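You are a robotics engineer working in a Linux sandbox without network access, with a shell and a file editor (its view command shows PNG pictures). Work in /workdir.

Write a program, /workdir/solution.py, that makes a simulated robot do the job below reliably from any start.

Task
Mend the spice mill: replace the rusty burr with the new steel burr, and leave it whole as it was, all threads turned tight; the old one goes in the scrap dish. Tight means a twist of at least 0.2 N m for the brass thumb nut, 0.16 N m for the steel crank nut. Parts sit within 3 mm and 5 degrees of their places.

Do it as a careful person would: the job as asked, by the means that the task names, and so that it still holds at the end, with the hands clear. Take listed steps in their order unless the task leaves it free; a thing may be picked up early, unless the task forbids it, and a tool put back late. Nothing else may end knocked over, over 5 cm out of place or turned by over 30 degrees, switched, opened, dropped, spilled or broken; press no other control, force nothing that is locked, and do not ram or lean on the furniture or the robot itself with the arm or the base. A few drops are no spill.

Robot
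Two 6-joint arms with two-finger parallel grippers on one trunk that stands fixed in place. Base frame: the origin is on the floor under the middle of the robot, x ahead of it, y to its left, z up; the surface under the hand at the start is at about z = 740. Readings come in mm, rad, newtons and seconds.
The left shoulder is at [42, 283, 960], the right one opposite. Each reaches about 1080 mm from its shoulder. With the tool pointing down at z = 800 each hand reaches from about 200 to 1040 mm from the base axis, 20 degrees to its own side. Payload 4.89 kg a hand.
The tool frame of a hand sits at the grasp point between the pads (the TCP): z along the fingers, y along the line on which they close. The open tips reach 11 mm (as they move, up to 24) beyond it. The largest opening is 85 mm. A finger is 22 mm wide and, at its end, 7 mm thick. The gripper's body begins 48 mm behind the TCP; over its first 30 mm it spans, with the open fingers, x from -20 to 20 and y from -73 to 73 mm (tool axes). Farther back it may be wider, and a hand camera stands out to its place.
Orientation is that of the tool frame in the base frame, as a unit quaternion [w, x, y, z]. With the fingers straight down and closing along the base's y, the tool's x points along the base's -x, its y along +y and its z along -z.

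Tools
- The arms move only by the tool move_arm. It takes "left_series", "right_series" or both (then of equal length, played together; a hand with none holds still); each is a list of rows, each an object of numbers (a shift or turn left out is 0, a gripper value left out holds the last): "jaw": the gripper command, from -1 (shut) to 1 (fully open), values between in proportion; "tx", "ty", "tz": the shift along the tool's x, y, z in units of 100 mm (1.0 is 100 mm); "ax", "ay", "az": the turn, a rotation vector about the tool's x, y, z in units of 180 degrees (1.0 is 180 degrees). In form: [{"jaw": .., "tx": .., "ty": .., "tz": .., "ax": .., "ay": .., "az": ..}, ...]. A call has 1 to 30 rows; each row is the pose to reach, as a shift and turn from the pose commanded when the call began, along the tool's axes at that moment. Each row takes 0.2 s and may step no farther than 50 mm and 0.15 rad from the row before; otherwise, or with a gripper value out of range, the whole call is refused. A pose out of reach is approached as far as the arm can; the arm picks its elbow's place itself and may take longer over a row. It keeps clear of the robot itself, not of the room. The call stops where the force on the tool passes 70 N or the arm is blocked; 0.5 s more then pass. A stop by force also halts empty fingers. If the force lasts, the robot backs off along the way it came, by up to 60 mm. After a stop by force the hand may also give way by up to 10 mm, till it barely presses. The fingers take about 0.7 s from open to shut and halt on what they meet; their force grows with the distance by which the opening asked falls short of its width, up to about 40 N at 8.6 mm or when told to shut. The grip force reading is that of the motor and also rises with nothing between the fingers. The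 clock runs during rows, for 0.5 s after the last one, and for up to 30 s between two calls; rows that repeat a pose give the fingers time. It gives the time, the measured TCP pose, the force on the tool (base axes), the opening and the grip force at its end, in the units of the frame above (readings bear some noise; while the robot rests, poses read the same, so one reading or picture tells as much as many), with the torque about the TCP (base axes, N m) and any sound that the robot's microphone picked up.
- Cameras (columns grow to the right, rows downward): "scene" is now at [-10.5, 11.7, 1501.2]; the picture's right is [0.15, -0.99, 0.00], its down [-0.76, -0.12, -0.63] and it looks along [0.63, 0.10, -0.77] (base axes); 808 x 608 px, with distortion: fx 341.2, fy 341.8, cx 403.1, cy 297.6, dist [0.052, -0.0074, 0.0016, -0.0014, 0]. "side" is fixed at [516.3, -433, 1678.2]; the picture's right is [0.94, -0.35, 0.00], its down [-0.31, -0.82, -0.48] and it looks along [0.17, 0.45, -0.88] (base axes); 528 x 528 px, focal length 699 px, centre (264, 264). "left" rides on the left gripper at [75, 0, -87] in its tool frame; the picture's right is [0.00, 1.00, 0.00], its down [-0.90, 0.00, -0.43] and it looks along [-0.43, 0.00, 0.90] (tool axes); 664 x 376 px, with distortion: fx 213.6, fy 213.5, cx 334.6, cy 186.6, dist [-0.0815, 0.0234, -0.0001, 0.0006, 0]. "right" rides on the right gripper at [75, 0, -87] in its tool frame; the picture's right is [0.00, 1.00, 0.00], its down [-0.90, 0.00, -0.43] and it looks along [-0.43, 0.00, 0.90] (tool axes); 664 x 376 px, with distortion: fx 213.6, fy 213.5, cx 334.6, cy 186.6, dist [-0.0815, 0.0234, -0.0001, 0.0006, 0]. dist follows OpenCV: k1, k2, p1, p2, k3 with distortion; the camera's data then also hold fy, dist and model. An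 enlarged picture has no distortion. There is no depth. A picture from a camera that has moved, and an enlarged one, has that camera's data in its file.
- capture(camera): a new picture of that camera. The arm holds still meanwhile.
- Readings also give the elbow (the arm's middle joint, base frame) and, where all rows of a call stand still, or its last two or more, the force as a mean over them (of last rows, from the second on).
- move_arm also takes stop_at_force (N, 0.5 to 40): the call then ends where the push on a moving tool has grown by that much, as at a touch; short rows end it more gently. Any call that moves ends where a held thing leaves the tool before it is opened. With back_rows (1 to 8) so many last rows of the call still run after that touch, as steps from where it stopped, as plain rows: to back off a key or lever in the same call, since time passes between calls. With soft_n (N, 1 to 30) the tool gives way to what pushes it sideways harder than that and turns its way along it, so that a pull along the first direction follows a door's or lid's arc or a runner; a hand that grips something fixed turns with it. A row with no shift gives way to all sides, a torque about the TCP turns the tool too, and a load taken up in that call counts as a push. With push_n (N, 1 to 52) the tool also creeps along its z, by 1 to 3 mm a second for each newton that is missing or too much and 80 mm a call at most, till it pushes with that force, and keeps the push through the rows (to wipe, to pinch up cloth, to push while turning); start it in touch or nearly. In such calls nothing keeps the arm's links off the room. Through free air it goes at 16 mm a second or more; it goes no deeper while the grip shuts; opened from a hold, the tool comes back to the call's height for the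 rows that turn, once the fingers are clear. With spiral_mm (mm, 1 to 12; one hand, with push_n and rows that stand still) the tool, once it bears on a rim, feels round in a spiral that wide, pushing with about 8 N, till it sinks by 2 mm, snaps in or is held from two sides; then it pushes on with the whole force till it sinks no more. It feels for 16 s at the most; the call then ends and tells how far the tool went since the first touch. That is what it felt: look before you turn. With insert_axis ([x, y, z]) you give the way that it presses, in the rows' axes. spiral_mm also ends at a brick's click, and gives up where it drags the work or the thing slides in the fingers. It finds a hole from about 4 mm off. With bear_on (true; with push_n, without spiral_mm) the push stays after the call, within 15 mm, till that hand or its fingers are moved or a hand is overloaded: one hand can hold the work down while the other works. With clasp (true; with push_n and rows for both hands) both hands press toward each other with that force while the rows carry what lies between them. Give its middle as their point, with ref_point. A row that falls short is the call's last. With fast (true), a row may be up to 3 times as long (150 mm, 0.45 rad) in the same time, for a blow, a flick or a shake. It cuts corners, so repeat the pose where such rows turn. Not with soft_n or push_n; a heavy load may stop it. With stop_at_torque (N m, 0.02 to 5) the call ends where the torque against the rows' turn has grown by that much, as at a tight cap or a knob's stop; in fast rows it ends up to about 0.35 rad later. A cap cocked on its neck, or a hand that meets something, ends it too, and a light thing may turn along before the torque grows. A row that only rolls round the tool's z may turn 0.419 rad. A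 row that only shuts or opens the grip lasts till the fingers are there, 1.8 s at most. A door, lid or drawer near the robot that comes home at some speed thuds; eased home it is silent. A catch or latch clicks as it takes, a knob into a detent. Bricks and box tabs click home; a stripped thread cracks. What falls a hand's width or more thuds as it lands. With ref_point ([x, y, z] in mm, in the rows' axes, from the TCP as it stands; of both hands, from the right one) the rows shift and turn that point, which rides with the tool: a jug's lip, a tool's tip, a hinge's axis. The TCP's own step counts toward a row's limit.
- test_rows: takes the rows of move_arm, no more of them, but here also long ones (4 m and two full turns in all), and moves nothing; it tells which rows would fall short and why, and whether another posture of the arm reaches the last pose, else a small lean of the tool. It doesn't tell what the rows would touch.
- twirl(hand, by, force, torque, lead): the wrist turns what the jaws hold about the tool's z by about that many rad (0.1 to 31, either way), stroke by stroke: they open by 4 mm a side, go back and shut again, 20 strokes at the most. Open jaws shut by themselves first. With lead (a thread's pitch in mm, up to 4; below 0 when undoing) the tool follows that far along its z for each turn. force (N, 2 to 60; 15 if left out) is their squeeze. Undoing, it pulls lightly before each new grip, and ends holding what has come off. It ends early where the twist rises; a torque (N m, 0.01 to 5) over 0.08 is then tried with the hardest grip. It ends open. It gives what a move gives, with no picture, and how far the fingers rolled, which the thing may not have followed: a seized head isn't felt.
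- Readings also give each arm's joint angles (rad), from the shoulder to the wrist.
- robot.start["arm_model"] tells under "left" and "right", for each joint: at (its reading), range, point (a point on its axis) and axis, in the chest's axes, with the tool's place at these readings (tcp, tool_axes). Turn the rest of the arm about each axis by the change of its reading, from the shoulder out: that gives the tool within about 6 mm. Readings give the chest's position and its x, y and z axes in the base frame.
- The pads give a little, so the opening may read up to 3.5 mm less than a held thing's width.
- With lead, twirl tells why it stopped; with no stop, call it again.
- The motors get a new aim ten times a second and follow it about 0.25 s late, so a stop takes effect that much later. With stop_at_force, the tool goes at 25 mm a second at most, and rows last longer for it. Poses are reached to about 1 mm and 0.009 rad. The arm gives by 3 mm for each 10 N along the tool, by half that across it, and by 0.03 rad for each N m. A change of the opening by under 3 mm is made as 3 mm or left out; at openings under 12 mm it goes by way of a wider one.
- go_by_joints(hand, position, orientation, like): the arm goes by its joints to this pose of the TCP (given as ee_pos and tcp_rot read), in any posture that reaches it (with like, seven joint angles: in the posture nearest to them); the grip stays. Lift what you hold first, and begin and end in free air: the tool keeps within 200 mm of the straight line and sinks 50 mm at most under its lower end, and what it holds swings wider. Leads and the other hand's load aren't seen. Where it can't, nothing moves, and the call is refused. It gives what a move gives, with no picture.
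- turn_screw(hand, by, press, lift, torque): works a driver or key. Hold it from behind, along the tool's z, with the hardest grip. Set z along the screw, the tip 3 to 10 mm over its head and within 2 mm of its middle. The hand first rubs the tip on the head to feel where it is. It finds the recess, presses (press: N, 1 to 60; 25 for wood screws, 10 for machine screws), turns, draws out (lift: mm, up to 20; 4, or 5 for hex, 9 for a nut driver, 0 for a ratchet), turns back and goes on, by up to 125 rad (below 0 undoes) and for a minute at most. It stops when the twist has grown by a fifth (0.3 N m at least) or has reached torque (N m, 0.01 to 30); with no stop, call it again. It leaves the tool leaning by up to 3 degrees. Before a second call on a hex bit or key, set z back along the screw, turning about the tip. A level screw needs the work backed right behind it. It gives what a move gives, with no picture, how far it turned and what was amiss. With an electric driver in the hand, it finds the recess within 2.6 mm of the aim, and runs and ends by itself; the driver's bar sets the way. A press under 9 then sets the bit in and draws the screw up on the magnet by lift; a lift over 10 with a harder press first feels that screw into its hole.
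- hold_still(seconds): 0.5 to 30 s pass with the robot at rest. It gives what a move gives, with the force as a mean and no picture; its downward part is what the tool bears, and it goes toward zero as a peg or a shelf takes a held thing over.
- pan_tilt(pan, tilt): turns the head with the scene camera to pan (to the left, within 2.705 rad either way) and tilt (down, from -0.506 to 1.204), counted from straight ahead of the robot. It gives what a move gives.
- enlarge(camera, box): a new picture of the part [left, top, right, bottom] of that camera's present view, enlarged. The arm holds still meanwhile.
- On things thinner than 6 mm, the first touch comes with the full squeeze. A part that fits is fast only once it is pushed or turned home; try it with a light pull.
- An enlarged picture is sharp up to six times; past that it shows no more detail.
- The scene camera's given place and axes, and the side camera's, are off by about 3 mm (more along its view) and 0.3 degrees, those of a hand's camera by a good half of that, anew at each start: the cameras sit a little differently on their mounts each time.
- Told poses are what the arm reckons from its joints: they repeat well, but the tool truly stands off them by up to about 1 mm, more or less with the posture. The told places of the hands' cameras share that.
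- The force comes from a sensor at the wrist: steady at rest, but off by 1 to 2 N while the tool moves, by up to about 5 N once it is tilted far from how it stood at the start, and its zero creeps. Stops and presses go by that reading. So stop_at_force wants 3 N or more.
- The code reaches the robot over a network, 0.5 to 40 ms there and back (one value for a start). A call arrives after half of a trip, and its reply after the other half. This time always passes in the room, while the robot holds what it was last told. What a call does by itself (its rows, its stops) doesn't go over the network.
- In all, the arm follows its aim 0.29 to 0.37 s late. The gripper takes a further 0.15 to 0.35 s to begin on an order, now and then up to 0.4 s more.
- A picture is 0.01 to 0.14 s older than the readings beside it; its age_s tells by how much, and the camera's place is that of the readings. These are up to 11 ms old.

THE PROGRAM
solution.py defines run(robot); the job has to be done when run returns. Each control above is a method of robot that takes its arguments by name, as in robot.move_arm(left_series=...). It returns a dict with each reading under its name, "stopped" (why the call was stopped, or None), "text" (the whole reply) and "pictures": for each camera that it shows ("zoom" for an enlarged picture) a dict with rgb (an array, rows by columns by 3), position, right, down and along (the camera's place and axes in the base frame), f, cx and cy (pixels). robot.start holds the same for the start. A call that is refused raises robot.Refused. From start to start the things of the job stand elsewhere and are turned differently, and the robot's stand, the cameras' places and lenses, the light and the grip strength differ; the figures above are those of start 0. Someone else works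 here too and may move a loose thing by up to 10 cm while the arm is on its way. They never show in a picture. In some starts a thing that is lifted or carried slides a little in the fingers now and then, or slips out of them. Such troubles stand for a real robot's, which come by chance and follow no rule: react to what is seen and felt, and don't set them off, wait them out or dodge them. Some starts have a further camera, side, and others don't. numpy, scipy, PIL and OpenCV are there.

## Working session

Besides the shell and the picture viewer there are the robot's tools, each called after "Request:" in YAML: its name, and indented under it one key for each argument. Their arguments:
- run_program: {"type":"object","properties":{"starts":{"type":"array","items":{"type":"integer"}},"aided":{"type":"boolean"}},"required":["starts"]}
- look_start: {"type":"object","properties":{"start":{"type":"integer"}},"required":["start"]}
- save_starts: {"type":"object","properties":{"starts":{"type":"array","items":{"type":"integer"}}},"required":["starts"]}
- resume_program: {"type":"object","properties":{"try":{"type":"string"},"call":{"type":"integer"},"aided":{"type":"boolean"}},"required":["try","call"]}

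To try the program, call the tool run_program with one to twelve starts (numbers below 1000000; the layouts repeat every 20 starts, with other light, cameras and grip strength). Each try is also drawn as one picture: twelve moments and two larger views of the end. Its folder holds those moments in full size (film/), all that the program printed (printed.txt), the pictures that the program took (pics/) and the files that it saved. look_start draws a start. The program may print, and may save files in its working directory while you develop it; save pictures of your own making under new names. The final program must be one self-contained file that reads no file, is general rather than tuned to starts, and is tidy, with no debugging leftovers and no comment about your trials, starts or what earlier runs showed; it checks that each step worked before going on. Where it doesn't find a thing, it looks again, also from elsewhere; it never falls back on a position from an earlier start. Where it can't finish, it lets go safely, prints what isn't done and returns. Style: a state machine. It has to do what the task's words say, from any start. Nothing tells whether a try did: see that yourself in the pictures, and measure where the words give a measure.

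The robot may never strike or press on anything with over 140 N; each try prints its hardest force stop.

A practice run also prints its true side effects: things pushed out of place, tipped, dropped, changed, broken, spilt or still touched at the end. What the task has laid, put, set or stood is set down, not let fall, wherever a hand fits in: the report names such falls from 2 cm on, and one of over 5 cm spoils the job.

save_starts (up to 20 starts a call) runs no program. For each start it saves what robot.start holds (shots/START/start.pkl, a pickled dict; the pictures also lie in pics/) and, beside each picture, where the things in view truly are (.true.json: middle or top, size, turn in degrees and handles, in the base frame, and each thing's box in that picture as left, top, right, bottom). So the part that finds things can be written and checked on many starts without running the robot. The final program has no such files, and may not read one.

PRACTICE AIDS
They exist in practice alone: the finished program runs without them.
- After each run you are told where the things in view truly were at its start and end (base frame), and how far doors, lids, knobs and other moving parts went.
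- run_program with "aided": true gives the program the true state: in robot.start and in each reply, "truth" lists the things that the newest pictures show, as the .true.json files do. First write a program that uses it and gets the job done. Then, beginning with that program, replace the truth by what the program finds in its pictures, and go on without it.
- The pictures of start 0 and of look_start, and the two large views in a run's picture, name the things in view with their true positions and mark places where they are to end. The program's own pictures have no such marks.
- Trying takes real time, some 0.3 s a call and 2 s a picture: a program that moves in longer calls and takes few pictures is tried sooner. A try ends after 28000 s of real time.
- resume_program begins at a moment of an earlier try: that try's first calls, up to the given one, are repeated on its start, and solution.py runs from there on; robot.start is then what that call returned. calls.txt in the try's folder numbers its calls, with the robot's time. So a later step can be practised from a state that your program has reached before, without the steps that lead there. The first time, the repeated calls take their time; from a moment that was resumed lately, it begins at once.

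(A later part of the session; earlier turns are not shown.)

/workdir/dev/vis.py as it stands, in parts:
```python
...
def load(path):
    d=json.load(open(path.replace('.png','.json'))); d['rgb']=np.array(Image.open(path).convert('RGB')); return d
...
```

```bash
cd /workdir; cat dev/vis.py; echo -----; cat dev/m2.py; cat dev/par.json; cat dev/mos.py; ls runs; ls shots/0 shots/0/pics
```

```text
import math, json, pickle, glob
import numpy as np, cv2
from scipy.spatial.transform import Rotation as Rot
from scipy.optimize import least_squares
from PIL import Image
np.set_printoptions(suppress=True,linewidth=200,precision=2)
def load(path):
    d=json.load(open(path.replace('.png','.json'))); d['rgb']=np.array(Image.open(path).convert('RGB')); return d
class V:
    def __init__(s,pic):
        s.pic=pic; s.pos0=np.array(pic['position'],float); s.ax0=np.array([pic['right'],pic['down'],pic['along']],float)
        s.L=cv2.GaussianBlur(np.log(pic['rgb'].astype(np.float32)+25),(0,0),0.8); s.fix(np.zeros(6))
    def fix(s,m):
        s.pos=s.pos0+s.ax0.T@m[:3]; s.ax=Rot.from_rotvec(m[3:]/200).as_matrix()@s.ax0
    def pr(s,P):
        q=(P-s.pos)@s.ax.T; return q[...,:2]/q[...,2:]*s.pic['f']+[s.pic['cx'],s.pic['cy']]
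    def back(s,uv,z):
        d=np.array([(uv[0]-s.pic['cx'])/s.pic['f'],(uv[1]-s.pic['cy'])/s.pic['f'],1])@s.ax
        return s.pos+d*(z-s.pos[2])/d[2]
    def snap(s,P,T,rng):
        uv=s.pr(P); t=s.pr(P+T*0.1)-uv; t/=np.linalg.norm(t,axis=1,keepdims=True); n=t[:,::-1]*[1,-1]
        k=np.arange(-rng-1,rng+1.01,0.5)
        pr=0
        for o in(-1,0,1):
            xy=(uv[:,None]+n[:,None]*k[None,:,None]+o*t[:,None]).astype(np.float32)
            pr=pr+cv2.remap(s.L,xy[...,0],xy[...,1],cv2.INTER_LINEAR,borderMode=cv2.BORDER_REPLICATE)/3
        g=np.linalg.norm(pr[:,2:]-pr[:,:-2],axis=2); k=k[1:-1]
        pk=(g[:,1:-1]>=g[:,2:])&(g[:,1:-1]>=g[:,:-2])
        sc=pk*np.minimum(g[:,1:-1],0.15)*np.exp(-0.5*(k[1:-1]/rng*1.3)**2); i=sc.argmax(1)+1; r=np.arange(len(P))
        a,b,c=g[r,i-1],g[r,i],g[r,i+1]; off=k[i]+0.25*(a-c)/np.minimum(a-2*b+c,-1e-9)
        h,w=s.L.shape[:2]
        ok=(sc.max(1)>0.015)&(uv[:,0]>3)&(uv[:,1]>3)&(uv[:,0]<w-4)&(uv[:,1]<h-4)
        return uv+n*np.where(ok,off,0)[:,None],n,ok*np.minimum(b/0.1,1)
def circ(r,z,c=(0,0),n=60):
    a=np.arange(n)*2*np.pi/n
    return np.c_[c[0]+r*np.cos(a),c[1]+r*np.sin(a),np.full(n,z)],np.c_[-np.sin(a),np.cos(a),0*a]
def seg(a,b,n=20):
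    a=np.array(a,float);b=np.array(b,float); t=(np.arange(n)+.5)/n
    return a+t[:,None]*(b-a),np.tile((b-a)/np.linalg.norm(b-a),(n,1))
def sq(h,z,n=15,k=1.0):
    return cat([seg((h,-h*k,z),(h,h*k,z),n),seg((-h,-h*k,z),(-h,h*k,z),n),seg((-h*k,h,z),(h*k,h,z),n),seg((-h*k,-h,z),(h*k,-h,z),n)])
def cat(l): return np.vstack([a for a,b in l]),np.vstack([b for a,b in l])
def put(e,x,y,z,yaw):
    R=Rot.from_euler('z',yaw,degrees=True).as_matrix(); return e[0]@R.T+[x,y,z],e[1]@R.T
def solve(par,free,groups,rngs=(8,6,4,3,2,2)):
    """groups: list of (views, fn(par)->edges)"""
    par=dict(par); p0=np.array([par[k] for k in free])
    def setp(x):
        par.update(zip(free,x)); m=np.array([par.get('m%d'%i,0) for i in range(6)])
        for vs,_ in groups:
            for v in vs: v.fix(m)
    x=p0.copy()
    for rng in rngs:
        setp(x); M=[[v.snap(*fn(par),rng) for v in vs] for vs,fn in groups]
        def res(x):
            setp(x); out=[(x-p0)*0.05,np.repeat([par.get('m%d'%i,0)*(0.03 if i<3 else 0.08) for i in range(6)],200)]
            for (vs,fn),ms in zip(groups,M):
                P=fn(par)[0]
                for v,(uv,n,w) in zip(vs,ms): out.append(((v.pr(P)-uv)*n).sum(1)*w)
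            return np.concatenate(out)
        r=least_squares(res,x,loss='cauchy',f_scale=max(0.4,rng/5)); x=r.x
    setp(x); print({k:round(float(par[k]),2) for k in free},'med',np.median(np.abs(r.fun[r.fun!=0])).round(2))
    return par
def draw(par,groups,out,cols=3,scale=1.0,crop=None):
    ims=[]
    for vs,fn in groups:
        for v in vs:
            im=cv2.resize(v.pic['rgb'],None,fx=scale,fy=scale,interpolation=cv2.INTER_CUBIC)
            for u in v.pr(fn(par)[0]): cv2.circle(im,tuple(int(round(a*16)) for a in ((u+.5)*scale-.5)),14,(0,255,0),-1,cv2.LINE_AA,4)
            if crop: im=im[:,int(crop[0]*scale):int(crop[1]*scale)]
            ims.append(im)
    while len(ims)%cols: ims.append(ims[0]*0)
    Image.fromarray(np.vstack([np.hstack(ims[i:i+cols]) for i in range(0,len(ims),cols)])).save(out)
-----
import sys; sys.path.insert(0,'dev')
from vis import *
Z=lambda *ns,run='013':[V(load(f'runs/{run}_start0/pics/{n:03d}_zoom.png')) for n in ns]
bare=Z(248,250,252)+Z(228,230,232)
def mill(p):
    e=[put(sq(p['h'],p['zt'],k=.85),0,0,0,45),circ(p['ro'],p['zr']),circ(p['ri'],p['zr']),circ(p['rs'],p['zs'],n=16),circ(p['rt'],p['zst'],(0,p['d']),10),circ(p['rt'],p['zst'],(0,-p['d']),10)]
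    return put(cat(e),p['x'],p['y'],0,p['yaw'])
par=dict(x=525,y=78.4,yaw=26,h=74,zt=841,ro=26,ri=21,zr=848,rs=3.2,zs=933,rt=2.3,zst=857,d=82,**{'m%d'%i:0 for i in range(6)})
def hop(p):
    e=[circ(p['Ro'],p['Zr']),circ(p['Ri'],p['Zr']),circ(p['To'],p['Zt'],n=40),circ(p['Ti'],p['Zt'],n=30),circ(p['Hr'],p['Zb'],(0,82),12),circ(p['Hr'],p['Zb'],(0,-82),12)]
    for s in(1,-1):
        e+=[seg((p['w'],s*48,p['Zb']),(p['w'],s*90,p['Zb']),10),seg((-p['w'],s*48,p['Zb']),(-p['w'],s*90,p['Zb']),10),seg((-9,s*p['l'],p['Zb']),(9,s*p['l'],p['Zb']),5)]
        e+=[seg((p['bw'],s*18,p['Zbr']),(p['bw'],s*38,p['Zbr']),8),seg((-p['bw'],s*18,p['Zbr']),(-p['bw'],s*38,p['Zbr']),8)]
    return put(cat(e),p['hx'],p['hy'],0,p['hyaw'])
par.update(hx=468,hy=449.5,hyaw=0,Ro=43.5,Ri=41.5,Zr=780,To=15,Ti=9.8,Zt=803,Hr=4,Zb=743,w=11,l=93,bw=4.5,Zbr=780)
def crank(p):
    e=[circ(p['cr'],p['cz'],n=40),sq(p['cs'],p['cz'],6,.8),seg((-18,p['cw'],p['caz']),(-62,p['cw'],p['caz'])),seg((-18,-p['cw'],p['caz']),(-62,-p['cw'],p['caz']))]
    return put(cat(e),p['cx'],p['cy'],0,p['cyaw'])
par.update(cx=440.3,cy=-121.5,cyaw=0,cr=15.3,cz=755,cs=6.8,cw=6.8,caz=745)
def burr(p):
    return put(cat([circ(p['bh'],p['bz'],n=24),sq(p['bs'],p['bz'],6,.8),circ(p['br'],p['bz2'],n=40),circ(p['br2'],p['bz3'],n=40)]),p['bx'],p['by'],0,p['byaw'])
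par.update(bx=571,by=326,byaw=-26,bh=4.6,bz=817,bs=6.4,br=9.3,bz2=805,br2=11,bz3=763)
G=[(bare,mill),(Z(207,211,213,215),hop),(Z(219,221,223),crank)]
M=['m%d'%i for i in range(6)]
par=solve(par,['x','y','yaw','hx','hy','hyaw','cx','cy','cyaw','Zr','caz','Zbr','zr','zst']+M[:3],G)
G.append((Z(255,257,261),burr))
par=solve(par,['bx','by','byaw'],G[3:],(16,12,8,4))
par=solve(par,[k for k in par if k not in('zs','bz','Zt','m5')],G,(5,4,3,2,2))
json.dump(par,open('dev/par.json','w'))
{"x": 526.5191255486651, "y": 78.64870870994133, "yaw": 25.898980160274153, "h": 75.12705262010611, "zt": 838.817363563771, "ro": 26.59467194346739, "ri": 20.891092410600955, "zr": 848.9011693996829, "rs": 3.197713328001336, "zs": 933, "rt": 2.0575769440083396, "zst": 856.7458834364553, "d": 82.72029879813567, "m0": -2.103375481436019, "m1": 0.773788979897034, "m2": 0.6890027482909273, "m3": -0.38917343907533863, "m4": -0.8997105373901292, "m5": 0, "hx": 468.81956999551437, "hy": 450.0864628289844, "hyaw": -0.14293237035358944, "Ro": 43.042414281401726, "Ri": 41.11405932439335, "Zr": 785.7033908523584, "To": 15.081247065555392, "Ti": 10.135964425284188, "Zt": 803, "Hr": 3.8161111448135574, "Zb": 742.1181707767831, "w": 10.94426863462922, "l": 92.8685218194602, "bw": 4.967736227099101, "Zbr": 781.4513376818147, "cx": 442.21065594858226, "cy": -120.60070658825248, "cyaw": -0.15861277856365538, "cr": 15.72690782367622, "cz": 750.7406636439637, "cs": 6.617941068324838, "cw": 6.905093666919101, "caz": 743.5329590969118, "bx": 571.8695814630684, "by": 326.4195317086545, "byaw": -26.23094302361983, "bh": 4.5853255123583265, "bz": 817, "bs": 6.3706031995890235, "br": 9.543962437049407, "bz2": 806.7380998770706, "br2": 11.212226303204268, "bz3": 762.2249572730857}import sys
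from PIL import Image, ImageDraw
def mosaic(files,out,cols=3,scale=1.0):
    ims=[Image.open(f).convert('RGB') for f in files]
    ims=[im.resize((int(im.width*scale),int(im.height*scale)),Image.LANCZOS) for im in ims]
    w=max(i.width for i in ims); h=max(i.height for i in ims)
    rows=(len(ims)+cols-1)//cols
    M=Image.new('RGB',(w*cols,h*rows))
    for i,(im,f) in enumerate(zip(ims,files)):
        ImageDraw.Draw(im).text((4,4),'/'.join(f.split('/')[-3::2]),fill=(255,255,0))
        M.paste(im,((i%cols)*w,(i//cols)*h))
    M.save(out)
if __name__=='__main__':
    mosaic(sys.argv[4:],sys.argv[1],int(sys.argv[2]),float(sys.argv[3]))
002_start0
003_start0
004_start0
005_start0
006_start0
007_start0
008_start0
009_start0
010_start0
011_start0
012_start0
013_start0
shots/0:
pics
start.pkl

shots/0/pics:
000_left.json
000_left.png
000_left.true.json
000_right.json
000_right.png
000_right.true.json
000_scene.json
000_scene.png
000_scene.true.json
000_side.json
000_side.png
000_side.true.json
```

Request:
resume_program:
  try: "013_start0"
  call: 222
  aided: true

```text
start 0: the program ran to its end; ended at 793 s after 92 calls; force stops 0; side effects: spice top nut is still touched; picture: runs/014_start0/film.png
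truly, at the start (base frame, mm): wooden spice mill middle [527.0, 77.0, 836.0], turned -109.0 degrees; steel burr middle [571.0, 326.0, 778.0], turned -26.0 degrees; copper hopper middle [527.0, 77.0, 873.0], turned -64.0 degrees; mill crank middle [492.0, 61.0, 925.0], turned -154.0 degrees; brass thumb nut middle [491.0, 151.0, 853.0], turned -109.0 degrees; brass thumb nut middle [562.0, 3.0, 853.0], turned -109.0 degrees; steel crank nut middle [527.0, 77.0, 927.0], turned -109.0 degrees; rusty burr middle [527.0, 77.0, 880.0], turned -154.0 degrees; spice scrap top [657.0, -152.0, 744.0], turned -90.0 degrees; spice mill drawer middle [504.0, 85.0, 774.0], slid to 0.0 (shut 0.0, open 70.0); spare part board middle [684.0, 320.0, 750.0], turned -94.0 degrees
truly, at the end (base frame, mm): wooden spice mill middle [525.0, 78.0, 836.0], turned -110.0 degrees; steel burr middle [525.0, 78.0, 880.0], turned 25.0 degrees; copper hopper middle [525.0, 78.0, 873.0], turned -64.0 degrees; mill crank middle [489.0, 62.0, 925.0], turned -155.0 degrees; brass thumb nut middle [440.0, 279.0, 748.0], turned -49.0 degrees; brass thumb nut middle [519.0, -130.0, 748.0], turned -103.0 degrees; steel crank nut middle [525.0, 78.0, 927.0], turned 134.0 degrees; rusty burr middle [657.0, -152.0, 782.0], turned 180.0 degrees; spice scrap top [657.0, -152.0, 744.0], turned -90.0 degrees; spice mill drawer middle [502.0, 86.0, 774.0], slid to 0.0 (shut 0.0, open 70.0); scrap dish middle [657.0, -152.0, 752.0], turned -90.0 degrees; spare part board middle [684.0, 320.0, 750.0], turned -94.0 degrees; spice mill leaflet middle [894.0, 5.0, 873.0], turned -71.0 degrees
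truly, parts that move: spice mill drawer slides from 0 (shut) to 70 (open) mm: 0 at the start, 0 to 0 on the way, 0 at the end
-0.1 -0.5  0.3] T [0.05 0.02 0.24] open 27.3 gf 40.0 stop 
     [('pice mill', [525.0, 78.0, 836.0], -110.0, 0), ('ill crank', [489.0, 62.0, 925.0], -155.0, 2), ('crank nut', [525.0, 78.0, 927.0], 144.0, 0)]
t t=779.5 l [524.7  78.7 945.1] ypr [66.7  0.  -0.8] F [-0.1 -0.3  0.4] T [ 0.05 -0.05  0.3 ] open 27.3 gf 40.0 stop 
t t=780.7 l [524.7  78.7 945.1] ypr [62.5  0.2 -0.9] F [ 0.1 -0.1  0.5] T [-0.01 -0.02  0.21] open 26.9 gf 40.5 stop 
     [('pice mill', [525.0, 78.0, 836.0], -110.0, 0), ('ill crank', [489.0, 62.0, 925.0], -155.0, 2), ('crank nut', [525.0, 78.0, 927.0], 137.0, 0)]
t t=782.0 l [524.7  78.7 945.1] ypr [58.4  0.1 -0.8] F [-0.4 -0.5  0.3] T [ 0.02 -0.05  0.28] open 27.3 gf 40.3 stop 
t t=783.2 l [524.8  78.8 945. ] ypr [55.   0.1 -0.7] F [ 1.  -0.3  0.3] T [0.06 0.1  0.57] open 27.3 gf 40.0 stop 
     [('pice mill', [525.0, 78.0, 836.0], -110.0, 0), ('ill crank', [489.0, 62.0, 925.0], -155.0, 2), ('crank nut', [525.0, 78.0, 927.0], 134.0, 0)]
t t=784.5 l [524.8  78.8 945. ] ypr [50.8 -0.1 -0.6] F [-0.2 -0.5  0.6] T [ 0.02 -0.01  0.49] open 27.7 gf 40.4 stop 
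t t=785.7 l [525.   78.8 945. ] ypr [46.5 -0.1 -0.6] F [ 1.  -0.5  0.2] T [0.05 0.05 0.41] open 28.1 gf 40.1 stop 
     [('pice mill', [525.0, 78.0, 836.0], -110.0, 0), ('ill crank', [489.0, 62.0, 925.0], -155.0, 2), ('crank nut', [525.0, 78.0, 927.0], 134.0, 0)]
t t=787.0 l [525.1  78.7 944.9] ypr [42.5  0.1 -0.7] F [ 0.3 -0.4  0.4] T [ 0.04 -0.02  0.32] open 28.1 gf 39.9 stop 
t t=788.2 l [525.2  78.7 944.9] ypr [38.3  0.1 -0.7] F [ 0.4 -0.6  0.4] T [ 0.05 -0.01  0.19] open 28.1 gf 39.7 stop 
     [('pice mill', [525.0, 78.0, 836.0], -110.0, 0), ('ill crank', [489.0, 62.0, 925.0], -155.0, 2), ('crank nut', [525.0, 78.0, 927.0], 134.0, 0)]
t t=789.4 l [525.2  78.7 944.9] ypr [34.3 -0.1 -0.4] F [ 0.8 -0.5  0.2] T [0.08 0.08 0.15] open 27.7 gf 39.8 stop 
t t=790.6 l [525.3  78.6 944.9] ypr [30.3 -0.  -0.6] F [-0.1 -0.5  0.1] T [0.07 0.06 0.23] open 27.3 gf 39.4 stop 
     [('pice mill', [525.0, 78.0, 836.0], -110.0, 0), ('ill crank', [489.0, 62.0, 925.0], -155.0, 2), ('crank nut', [525.0, 78.0, 927.0], 134.0, 0)]
t t=791.9 l [525.5  78.6 944.9] ypr [26.8  0.1 -0.5] F [ 0.9 -1.   0.2] T [0.08 0.07 0.45] open 27.3 gf 39.9 stop 
t t=793.1 l [525.   78.4 944.8] ypr [22.7 -0.1 -0.7] F [ 0.2 -0.6  0.9] T [0.01 0.07 0.47] open 27.7 gf 40.3 stop 
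     [('pice mill', [525.0, 78.0, 836.0], -110.0, 0), ('ill crank', [489.0, 62.0, 925.0], -155.0, 2), ('crank nut', [525.0, 78.0, 927.0], 134.0, 0)]
```

View /workdir/start0/pics/000_scene.png

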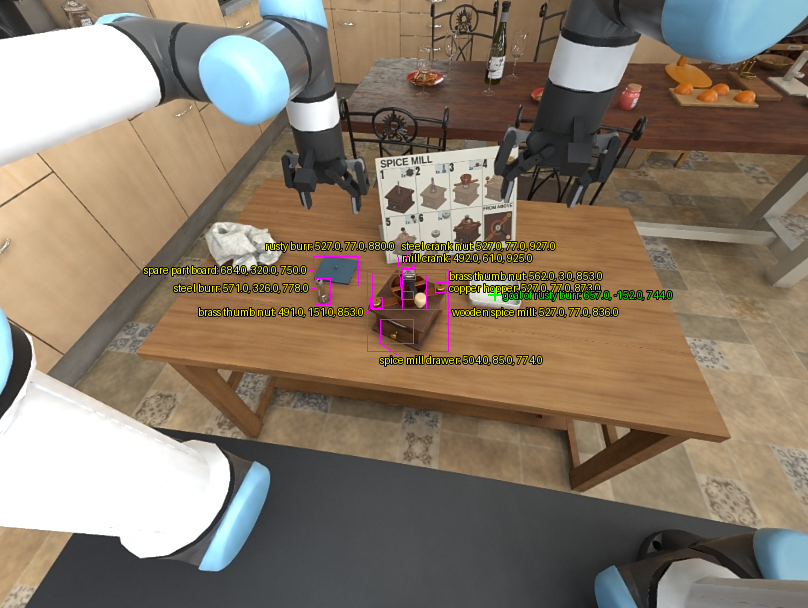

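```bash
cd /workdir; cut -c1-230 runs/014_start0/printed.txt | head -70; ls runs/014_start0/pics | head -50
```

```text
row 1 steps farther than a row can; nothing moved
at t=600.9 l [571.6 325.6 812.7] ypr [-26.5   0.1  -0.2] F [ 0.1 -0.1  0.5] T [ 0.04 -0.01  0.  ] open 36.3 gf 0.0 stop 
over t=606.0 l [ 526.4   78.7 1018.6] ypr [25.5  0.4 -0.3] F [ 0.2 -0.1 -2. ] T [0.04 0.01 0.  ] open 18.7 gf 40.1 stop 
burr down t=611.2 l [526.3  78.2 916.9] ypr [26.  -0.1 -0.3] F [-0.2  0.  -1.8] T [-0.03 -0.01  0.03] open 18.7 gf 40.3 stop stopped in row 22 (left hand): the force on the tool changed by as much as was asked; the 
spiral t=616.1 l [525.2  77.9 917. ] ypr [26.1 -0.1 -0.1] F [ 3.   1.1 -2.4] T [0.02 0.06 0.01] open 18.7 gf 39.6 stop stopped in row 3 (left hand): it sank and bears again, or is held from two sides; the comm
   | the left tool went since the first touch: [-1.1, -0.2, 0.1] / stopped in row 3 (left hand): it sank and bears again, or is held from two sides; the commanded pose is now the measured one
burr down t=617.2 l [525.3  77.9 917. ] ypr [26.  -0.1 -0.1] F [ 0.4  0.  -1.9] T [ 0.07 -0.03  0.  ] open 18.7 gf 39.1 stop stopped in row 2 (left hand): the force on the tool changed by as much as was asked; the c
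spiral t=624.4 l [525.9  78.9 916.7] ypr [25.9  0.1 -0.1] F [ 0.   0.  -1.3] T [0.02 0.   0.01] open 18.7 gf 39.8 stop stopped in row 3 (left hand): it sank and bears again, or is held from two sides; the comm
   | the left tool went since the first touch: [0.7, 1.1, 0.0] / stopped in row 3 (left hand): it sank and bears again, or is held from two sides; the commanded pose is now the measured one
burr down t=625.4 l [526.   78.9 916.7] ypr [25.9  0.1 -0.1] F [-0.1 -0.5 -1.4] T [ 0.02 -0.02  0.  ] open 18.7 gf 39.6 stop stopped in row 1 (left hand): the force on the tool changed by as much as was asked; the c
spiral t=631.9 l [524.5  78.9 917.6] ypr [26.1 -0.6 -0.2] F [ 4.  -2.2 -2.6] T [-0.01  0.03  0.02] open 18.7 gf 39.6 stop stopped in row 3 (left hand): it sank and bears again, or is held from two sides; the comm
   | the left tool went since the first touch: [-1.6, -0.1, 0.9] / stopped in row 3 (left hand): it sank and bears again, or is held from two sides; the commanded pose is now the measured one
burr down t=633.0 l [525.   78.6 917.3] ypr [26.1 -0.8 -0.4] F [ 3.4 -3.3 -2.2] T [ 0.04 -0.04  0.02] open 18.7 gf 40.0 stop stopped in row 2 (left hand): the force on the tool changed by as much as was asked; the c
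spiral t=644.7 l [525.3  77.5 916.9] ypr [25.7 -0.6  0.5] F [ 2.5  2.  -2.4] T [ 0.04 -0.03  0.03] open 18.7 gf 39.7 stop stopped in row 3 (left hand): it sank and bears again, or is held from two sides; the comm
   | the left tool went since the first touch: [0.3, -1.0, -0.2] / stopped in row 3 (left hand): it sank and bears again, or is held from two sides; the commanded pose is now the measured one
     [('pice mill', [525.0, 78.0, 836.0], -109.0, 0), ('teel burr', [525.0, 78.0, 880.0], 30.0, 0), ('er hopper', [469.0, 449.0, 771.0], -90.0, 0), ('ill crank', [403.0, -121.0, 758.0], 180.0, 0)]
hop t=652.6 l [468.  449.1 812.3] ypr [-0.1  0.3 -0.2] F [-0.7  0.   1.7] T [-0.18 -0.06 -0.04] open 30.0 gf 39.9 stop 
over t=656.7 l [ 525.9   77.1 1017.6] ypr [25.9  0.2 -0.1] F [ 0.7  0.1 -1.8] T [-0.01  0.09  0.02] open 30.0 gf 39.8 stop 
hopper down t=662.0 l [525.8  77.8 914.1] ypr [25.8  0.1 -0.1] F [ 0.  -0.3 -1.2] T [ 0.03 -0.01  0.01] open 30.0 gf 40.1 stop stopped in row 22 (left hand): the force on the tool changed by as much as was asked; the 
     [('pice mill', [525.0, 78.0, 836.0], -109.0, 0), ('teel burr', [526.0, 78.0, 880.0], 30.0, 0), ('er hopper', [526.0, 78.0, 873.0], -64.0, 0), ('ill crank', [403.0, -121.0, 758.0], 180.0, 0)]
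crank t=669.2 l [ 442.7 -120.7  765.8] ypr [ 0.1 -0.2  0. ] F [ 0.  -0.4  0.8] T [ 0.03 -0.04  0.03] open 30.8 gf 39.8 stop 
over t=672.5 l [526.5  78.9 970.4] ypr [26.2 -0.1  0.1] F [ 0.   0.  -0.3] T [ 0.03 -0.06  0.02] open 30.8 gf 40.1 stop 
crank down t=674.6 l [527.2  78.7 943.4] ypr [26.2 -0.1  0.1] F [ 0.1 -0.3  1.4] T [ 0.06 -0.02  0.03] open 30.8 gf 39.5 stop stopped in row 8 (left hand): the force on the tool changed by as much as was asked; the c
spiral t=682.4 l [526.8  78.6 933.7] ypr [25.4  0.2 -0.1] F [-0.4 -0.2  0.7] T [ 0.05 -0.04  0.02] open 30.8 gf 39.8 stop stopped in row 3 (left hand): it sank and bears again, or is held from two sides; the comm
   | the left tool went since the first touch: [-0.1, 0.2, -9.8] / stopped in row 3 (left hand): it sank and bears again, or is held from two sides; the commanded pose is now the measured one
     [('pice mill', [525.0, 78.0, 836.0], -109.0, 0), ('teel burr', [525.0, 78.0, 880.0], 25.0, 0), ('er hopper', [526.0, 78.0, 873.0], -64.0, 0), ('ill crank', [490.0, 61.0, 924.0], -155.0, 3)]
nut t=689.7 l [422.5 230.4 765.1] ypr [-0.1 -0.1 -0. ] F [-0.1 -0.8  0.6] T [ 0.1  -0.01  0.03] open 26.9 gf 39.6 stop 
over t=695.0 l [527.1  78.6 970. ] ypr [119.9  -0.1  -0.1] F [0.  0.  0.2] T [ 0.03 -0.03  0.  ] open 26.9 gf 39.5 stop 
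nut down t=696.6 l [527.1  78.6 957.4] ypr [119.8  -0.2  -0.1] F [0.2 0.3 1.4] T [-0.05  0.    0.01] open 26.9 gf 40.0 stop stopped in row 5 (left hand): the force on the tool changed by as much as was asked; the c
spiral t=702.2 l [524.2  79.8 951.5] ypr [119.8  -0.   -0.2] F [-0.2  0.   0.8] T [-0.03 -0.06  0.01] open 26.9 gf 40.5 stop stopped in row 3 (left hand): it sank and bears again, or is held from two sides; the comm
   | the left tool went since the first touch: [-2.6, 1.0, -5.8] / stopped in row 3 (left hand): it sank and bears again, or is held from two sides; the commanded pose is now the measured one
first t=706.2 l [524.   77.8 950.6] ypr [-161.2    0.1   -0.2] F [ 0.9 -6.4  1.4] T [ 0.14 -0.05  0.03] open 26.9 gf 39.2 stop 
turn t=714.7 l [525.3  78.5 949.3] ypr [-160.7   -0.1   -0.1] F [ 4.4 -3.3  0.7] T [0.14 0.02 0.04] open 27.3 gf 16.2 stop 
turn t=725.0 l [524.7  77.9 948.1] ypr [-160.8   -0.2   -0.3] F [ 2.3 -6.3  0.9] T [0.01 0.12 0.04] open 27.3 gf 19.0 stop 
turn t=733.5 l [523.4  78.3 947.8] ypr [-161.     0.    -0.6] F [-2.3 -5.1  0.1] T [-0.07  0.05  0.02] open 27.7 gf 17.7 stop 
turn t=743.1 l [523.9  78.3 946.4] ypr [-161.4   -0.1   -0.5] F [-1.6 -6.1  0.2] T [0.05 0.01 0.02] open 27.7 gf 18.9 stop 
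turn t=751.6 l [523.3  77.8 946. ] ypr [-161.2    0.1   -0.2] F [-1.9 -5.6  0.5] T [0.08 0.18 0.03] open 27.3 gf 18.4 stop 
turn t=760.9 l [523.6  77.8 945. ] ypr [-161.1    0.1   -0.4] F [-1.9 -7.1  0.6] T [0.01 0.02 0.04] open 28.1 gf 17.9 stop 
turn t=768.7 l [524.6  78.1 944.1] ypr [-79.7  -0.1  -0.6] F [-1.  -0.5  0.4] T [ 0.08 -0.01 -0.03] open 27.7 gf 18.7 stop stopped in row 11 (left hand): the torque grew by the amount asked; the commanded pose is 
     [('pice mill', [525.0, 78.0, 836.0], -110.0, 0), ('ill crank', [489.0, 62.0, 925.0], -155.0, 2), ('crank nut', [525.0, 78.0, 927.0], 150.0, 0)]
regrip t=773.4 l [524.5  78.5 945.2] ypr [86.3  0.1 -0.6] F [-0.4  0.   1.1] T [0.01 0.03 0.04] open 28.1 gf 39.9 stop 
t t=774.6 l [524.6  78.4 945.1] ypr [82.3  0.3 -0.5] F [ 0.2 -0.3  0.4] T [0.03 0.06 0.22] open 28.1 gf 39.2 stop 
t t=775.8 l [524.5  78.5 945.1] ypr [78.6 -0.2 -0.4] F [ 0.  -0.6  0.4] T [ 0.02 -0.01  0.22] open 27.7 gf 40.1 stop 
     [('pice mill', [525.0, 78.0, 836.0], -110.0, 0), ('ill crank', [489.0, 62.0, 925.0], -155.0, 2), ('crank nut', [525.0, 78.0, 927.0], 145.0, 0)]
t t=777.0 l [524.6  78.5 945.1] ypr [74.  -0.1 -0.5] F [ 0.  -0.3  0.4] T [ 0.05 -0.01  0.06] open 27.7 gf 39.9 stop 
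t t=778.3 l [524.6  78.6 945.1] ypr [70.4 -0.  -0.8] F [-0.1 -0.5  0.3] T [0.05 0.02 0.24] open 27.3 gf 40.0 stop 
     [('pice mill', [525.0, 78.0, 836.0], -110.0, 0), ('ill crank', [489.0, 62.0, 925.0], -155.0, 2), ('crank nut', [525.0, 78.0, 927.0], 144.0, 0)]
t t=779.5 l [524.7  78.7 945.1] ypr [66.7  0.  -0.8] F [-0.1 -0.3  0.4] T [ 0.05 -0.05  0.3 ] open 27.3 gf 40.0 stop 
t t=780.7 l [524.7  78.7 945.1] ypr [62.5  0.2 -0.9] F [ 0.1 -0.1  0.5] T [-0.01 -0.02  0.21] open 26.9 gf 40.5 stop 
     [('pice mill', [525.0, 78.0, 836.0], -110.0, 0), ('ill crank', [489.0, 62.0, 925.0], -155.0, 2), ('crank nut', [525.0, 78.0, 927.0], 137.0, 0)]
t t=782.0 l [524.7  78.7 945.1] ypr [58.4  0.1 -0.8] F [-0.4 -0.5  0.3] T [ 0.02 -0.05  0.28] open 27.3 gf 40.3 stop 
t t=783.2 l [524.8  78.8 945. ] ypr [55.   0.1 -0.7] F [ 1.  -0.3  0.3] T [0.06 0.1  0.57] open 27.3 gf 40.0 stop 
     [('pice mill', [525.0, 78.0, 836.0], -110.0, 0), ('ill crank', [489.0, 62.0, 925.0], -155.0, 2), ('crank nut', [525.0, 78.0, 927.0], 134.0, 0)]
t t=784.5 l [524.8  78.8 945. ] ypr [50.8 -0.1 -0.6] F [-0.2 -0.5  0.6] T [ 0.02 -0.01  0.49] open 27.7 gf 40.4 stop 
t t=785.7 l [525.   78.8 945. ] ypr [46.5 -0.1 -0.6] F [ 1.  -0.5  0.2] T [0.05 0.05 0.41] open 28.1 gf 40.1 stop 
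     [('pice mill', [525.0, 78.0, 836.0], -110.0, 0), ('ill crank', [489.0, 62.0, 925.0], -155.0, 2), ('crank nut', [525.0, 78.0, 927.0], 134.0, 0)]
t t=787.0 l [525.1  78.7 944.9] ypr [42.5  0.1 -0.7] F [ 0.3 -0.4  0.4] T [ 0.04 -0.02  0.32] open 28.1 gf 39.9 stop 
t t=788.2 l [525.2  78.7 944.9] ypr [38.3  0.1 -0.7] F [ 0.4 -0.6  0.4] T [ 0.05 -0.01  0.19] open 28.1 gf 39.7 stop 
     [('pice mill', [525.0, 78.0, 836.0], -110.0, 0), ('ill crank', [489.0, 62.0, 925.0], -155.0, 2), ('crank nut', [525.0, 78.0, 927.0], 134.0, 0)]
t t=789.4 l [525.2  78.7 944.9] ypr [34.3 -0.1 -0.4] F [ 0.8 -0.5  0.2] T [0.08 0.08 0.15] open 27.7 gf 39.8 stop 
t t=790.6 l [525.3  78.6 944.9] ypr [30.3 -0.  -0.6] F [-0.1 -0.5  0.1] T [0.07 0.06 0.23] open 27.3 gf 39.4 stop 
     [('pice mill', [525.0, 78.0, 836.0], -110.0, 0), ('ill crank', [489.0, 62.0, 925.0], -155.0, 2), ('crank nut', [525.0, 78.0, 927.0], 134.0, 0)]
t t=791.9 l [525.5  78.6 944.9] ypr [26.8  0.1 -0.5] F [ 0.9 -1.   0.2] T [0.08 0.07 0.45] open 27.3 gf 39.9 stop 
t t=793.1 l [525.   78.4 944.8] ypr [22.7 -0.1 -0.7] F [ 0.2 -0.6  0.9] T [0.01 0.07 0.47] open 27.7 gf 40.3 stop 
     [('pice mill', [525.0, 78.0, 836.0], -110.0, 0), ('ill crank', [489.0, 62.0, 925.0], -155.0, 2), ('crank nut', [525.0, 78.0, 927.0], 134.0, 0)]
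253_zoom.json
253_zoom.png
261_zoom.json
261_zoom.png
274_zoom.json
274_zoom.png
280_zoom.json
280_zoom.png
284_zoom.json
284_zoom.png
290_zoom.json
290_zoom.png
296_zoom.json
296_zoom.png
299_zoom.json
299_zoom.png
303_zoom.json
303_zoom.png
323_zoom.json
323_zoom.png
329_zoom.json
329_zoom.png
332_zoom.json
332_zoom.png
335_zoom.json
335_zoom.png
338_zoom.json
338_zoom.png
341_zoom.json
341_zoom.png
344_zoom.json
344_zoom.png
347_zoom.json
347_zoom.png
350_zoom.json
350_zoom.png
```

```bash
cd /workdir
python3 dev/mos.py view/a.png 4 0.6 shots/{1,3,5,6,8,11,13,15,16,17,18,19}/pics/000_left.png; python3 - <<'E'
import json
for n in ['left','scene']:
    d=json.load(open(f'/workdir/shots/6/pics/000_{n}.true.json'))
    print(json.dumps(d)[:2500] if n=='scene' else len(d))
E
```

```text
2
{"time_s": 0.0, "things": [{"name": "wooden spice mill", "centre": [434.0, 55.0, 836.0], "size": [150.0, 150.0, 193.0], "yaw": -124.0, "tilt": 0, "foot_top_z": [740.0, 933.0], "box": [338, 270, 433, 367]}, {"name": "steel burr", "centre": [707.0, 353.0, 753.0], "size": [39.0, 39.0, 77.0], "yaw": -100.0, "tilt": 97, "foot_top_z": [723.0, 784.0], "box": [274, 231, 297, 255]}, {"name": "copper hopper", "centre": [434.0, 55.0, 873.0], "size": [186.0, 87.0, 63.0], "yaw": -79.0, "tilt": 0, "foot_top_z": [842.0, 905.0], "box": [344, 278, 429, 318]}, {"name": "mill crank", "centre": [396.0, 47.0, 925.0], "size": [108.0, 31.0, 36.0], "yaw": -169.0, "tilt": 2, "foot_top_z": [905.0, 945.0], "box": [378, 282, 398, 326]}, {"name": "brass thumb nut", "centre": [418.0, 135.0, 853.0], "size": [26.0, 26.0, 16.0], "yaw": -124.0, "tilt": 0, "foot_top_z": [845.0, 861.0], "box": [342, 302, 355, 314]}, {"name": "brass thumb nut", "centre": [450.0, -26.0, 853.0], "size": [26.0, 26.0, 16.0], "yaw": -124.0, "tilt":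 0, "foot_top_z": [845.0, 861.0], "box": [417, 292, 430, 305]}, {"name": "steel crank nut", "centre": [434.0, 55.0, 927.0], "size": [28.0, 28.0, 14.0], "yaw": -124.0, "tilt": 0, "foot_top_z": [920.0, 934.0], "box": [378, 275, 392, 289]}, {"name": "rusty burr", "centre": [434.0, 55.0, 880.0], "size": [39.0, 39.0, 77.0], "yaw": -169.0, "tilt": 0, "foot_top_z": [842.0, 919.0], "box": [378, 299, 395, 310]}, {"name": "spice scrap", "top": [600.0, -157.0, 744.0], "size": [134.0, 94.0], "yaw": -68.0}, {"name": "spare part board", "centre": [599.0, 405.0, 750.0], "size": [110.0, 100.0, 20.0], "yaw": -94.0, "tilt": 0, "foot_top_z": [740.0, 760.0], "box": [232, 256, 285, 290]}, {"name": "scrap dish", "centre": [600.0, -157.0, 752.0], "size": [140.0, 100.0, 25.0], "yaw": -68.0, "tilt": 0, "foot_top_z": [740.0, 765.0], "box": [441, 254, 504, 298]}, {"name": "spice mill leaflet", "centre": [843.0, 150.0, 873.0], "size": [420.0, 193.0, 265.0], "yaw": -95.0, "tilt": 0, "foot_top_z": [740.0, 1005.0], "box": [278, 112, 442, 242]}]}
```

View /workdir/view/a.png

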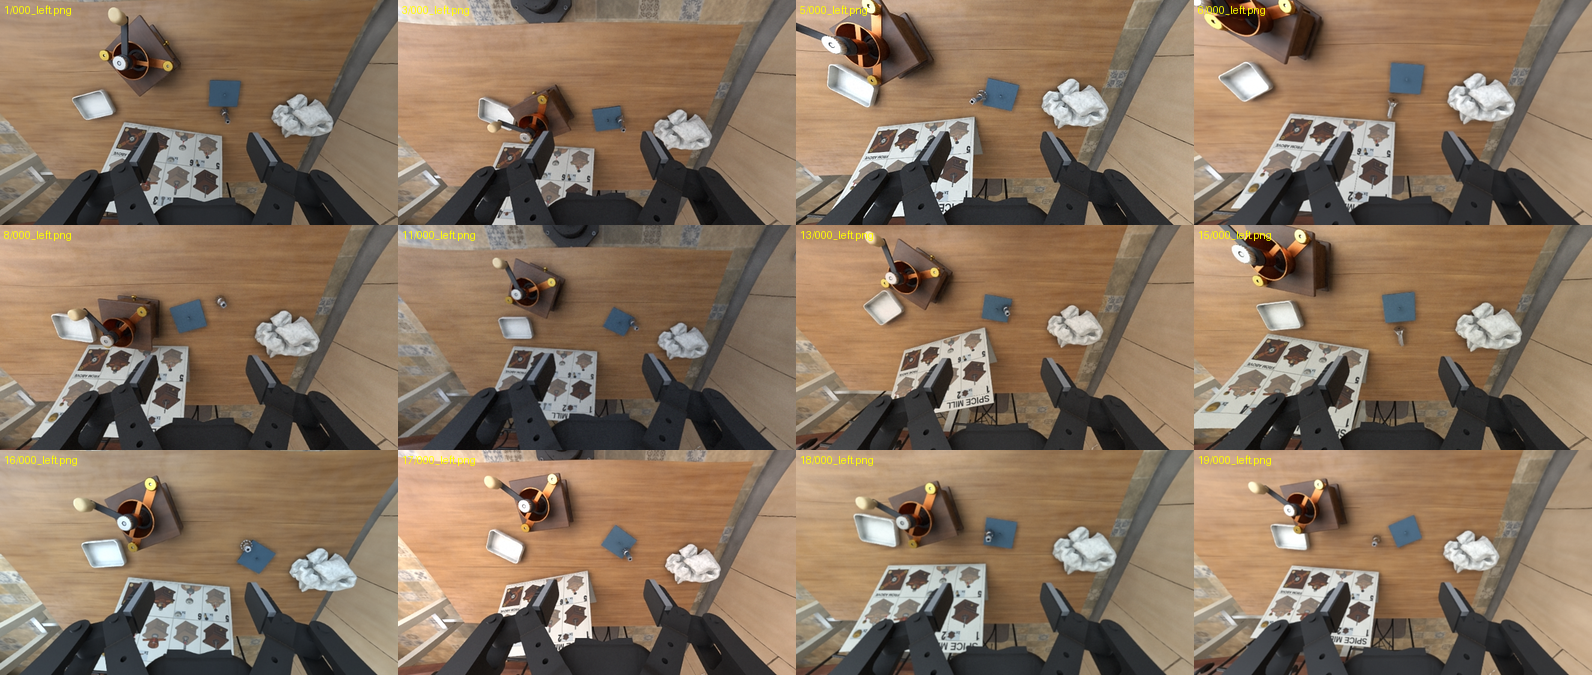

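```bash
cd /workdir; for r in runs/0{02,03,04,05,06,12,13,14}_start0; do echo $r; python3 - $r <<'E'
import sys,glob,json,os
out=[]
for f in sorted(glob.glob(sys.argv[1]+'/pics/*.json')):
    if 'true' in f: continue
    d=json.load(open(f)); out.append('%s %s f%.0f'%(os.path.basename(f)[:-5],[int(x) for x in d['position']],d['f']))
print('; '.join(out))
E
done
```

```text
runs/002_start0
000_left [438, 224, 1194] f214; 000_right [382, -123, 1284] f214; 000_scene [-10, 11, 1501] f341; 000_side [516, -433, 1678] f699; 002_zoom [516, -433, 1678] f1327; 003_zoom [-10, 11, 1501] f1502; 004_zoom [516, -433, 1678] f2306; 005_zoom [516, -433, 1678] f4099; 007_left [452, 76, 1087] f214; 008_zoom [452, 77, 1087] f368; 011_left [287, 77, 948] f214; 012_zoom [287, 77, 948] f368; 015_left [386, 326, 849] f214; 016_zoom [387, 326, 849] f525; 019_zoom [496, 326, 956] f796
runs/003_start0
000_left [438, 224, 1194] f214; 000_right [382, -123, 1284] f214; 000_scene [-10, 11, 1501] f341; 000_side [516, -433, 1678] f699; 016_zoom [452, 77, 1033] f552; 019_zoom [480, 19, 1034] f552; 022_zoom [576, 21, 1038] f552
runs/004_start0
025_zoom [576, 21, 1042] f552; 028_zoom [576, 20, 1045] f552; 031_zoom [576, 20, 1050] f552; 032_zoom [516, -433, 1678] f2635
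runs/005_start0

runs/006_start0
040_zoom [345, 230, 921] f552; 043_zoom [460, 43, 1086] f552; 045_zoom [459, 43, 1047] f552; 048_zoom [459, 43, 1019] f552; 050_zoom [459, 44, 1019] f552; 052_zoom [459, 43, 1039] f552; 054_zoom [460, 43, 1069] f552; 055_zoom [516, -433, 1678] f2635; 059_zoom [365, -120, 851] f552; 062_zoom [365, -120, 911] f552; 063_zoom [516, -433, 1678] f2306; 067_zoom [459, 45, 1087] f552; 068_zoom [516, -433, 1678] f2635; 070_zoom [423, 119, 1047] f552; 072_zoom [424, 119, 958] f552; 073_zoom [516, -433, 1678] f2050
runs/012_start0
147_zoom [365, 279, 903] f449; 151_zoom [490, 29, 958] f449; 154_zoom [-10, 11, 1501] f1895; 180_zoom [600, -58, 971] f449; 189_zoom [443, -129, 904] f449; 192_zoom [459, 48, 1087] f570; 194_zoom [459, 47, 1002] f449; 196_zoom [459, 46, 1002] f449; 198_zoom [459, 47, 1021] f449; 200_zoom [459, 47, 1100] f449; 201_zoom [-10, 11, 1501] f1491
runs/013_start0
201_zoom [460, 47, 1101] f449; 207_zoom [395, 449, 955] f449; 211_zoom [395, 449, 967] f524; 213_zoom [470, 376, 967] f524; 215_zoom [471, 526, 966] f524; 219_zoom [328, -119, 949] f693; 221_zoom [402, -195, 949] f693; 223_zoom [403, -44, 949] f693; 228_zoom [492, 146, 1078] f524; 230_zoom [559, 11, 1079] f524; 232_zoom [458, 45, 1078] f524; 234_zoom [458, 45, 1004] f449; 236_zoom [458, 45, 1004] f449; 238_zoom [458, 45, 1104] f449; 244_zoom [582, -150, 956] f449; 248_zoom [491, 144, 1087] f524; 250_zoom [558, 9, 1087] f524; 252_zoom [457, 43, 1086] f524; 255_zoom [537, 392, 968] f1168; 257_zoom [643, 334, 968] f1168; 259_zoom [644, 333, 968] f1168; 261_zoom [644, 332, 967] f449; 263_zoom [644, 331, 967] f449; 265_zoom [644, 329, 1167] f449; 267_zoom [503, 614, 1171] f449; 268_zoom [503, 614, 1171] f722
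runs/014_start0
253_zoom [457, 43, 1083] f524; 261_zoom [459, 47, 1107] f449; 274_zoom [456, 43, 1084] f449; 280_zoom [459, 45, 1105] f449; 284_zoom [459, 45, 1082] f449; 290_zoom [459, 46, 1057] f449; 296_zoom [459, 47, 1081] f449; 299_zoom [347, 231, 852] f449; 303_zoom [564, 14, 1057] f449; 323_zoom [511, 153, 1030] f449; 329_zoom [510, 6, 1033] f449; 332_zoom [500, 9, 1033] f449; 335_zoom [491, 13, 1033] f449; 338_zoom [482, 18, 1033] f449; 341_zoom [473, 25, 1033] f449; 344_zoom [467, 33, 1033] f449; 347_zoom [461, 41, 1032] f449; 350_zoom [456, 50, 1032] f449
```

```bash
cd /workdir; python3 dev/mos.py view/a.png 2 1.0 runs/002_start0/pics/{012,016,019}_zoom.png runs/013_start0/pics/{244,268}_zoom.png runs/014_start0/pics/{261,290,303}_zoom.png
```

```text
(no output)
```

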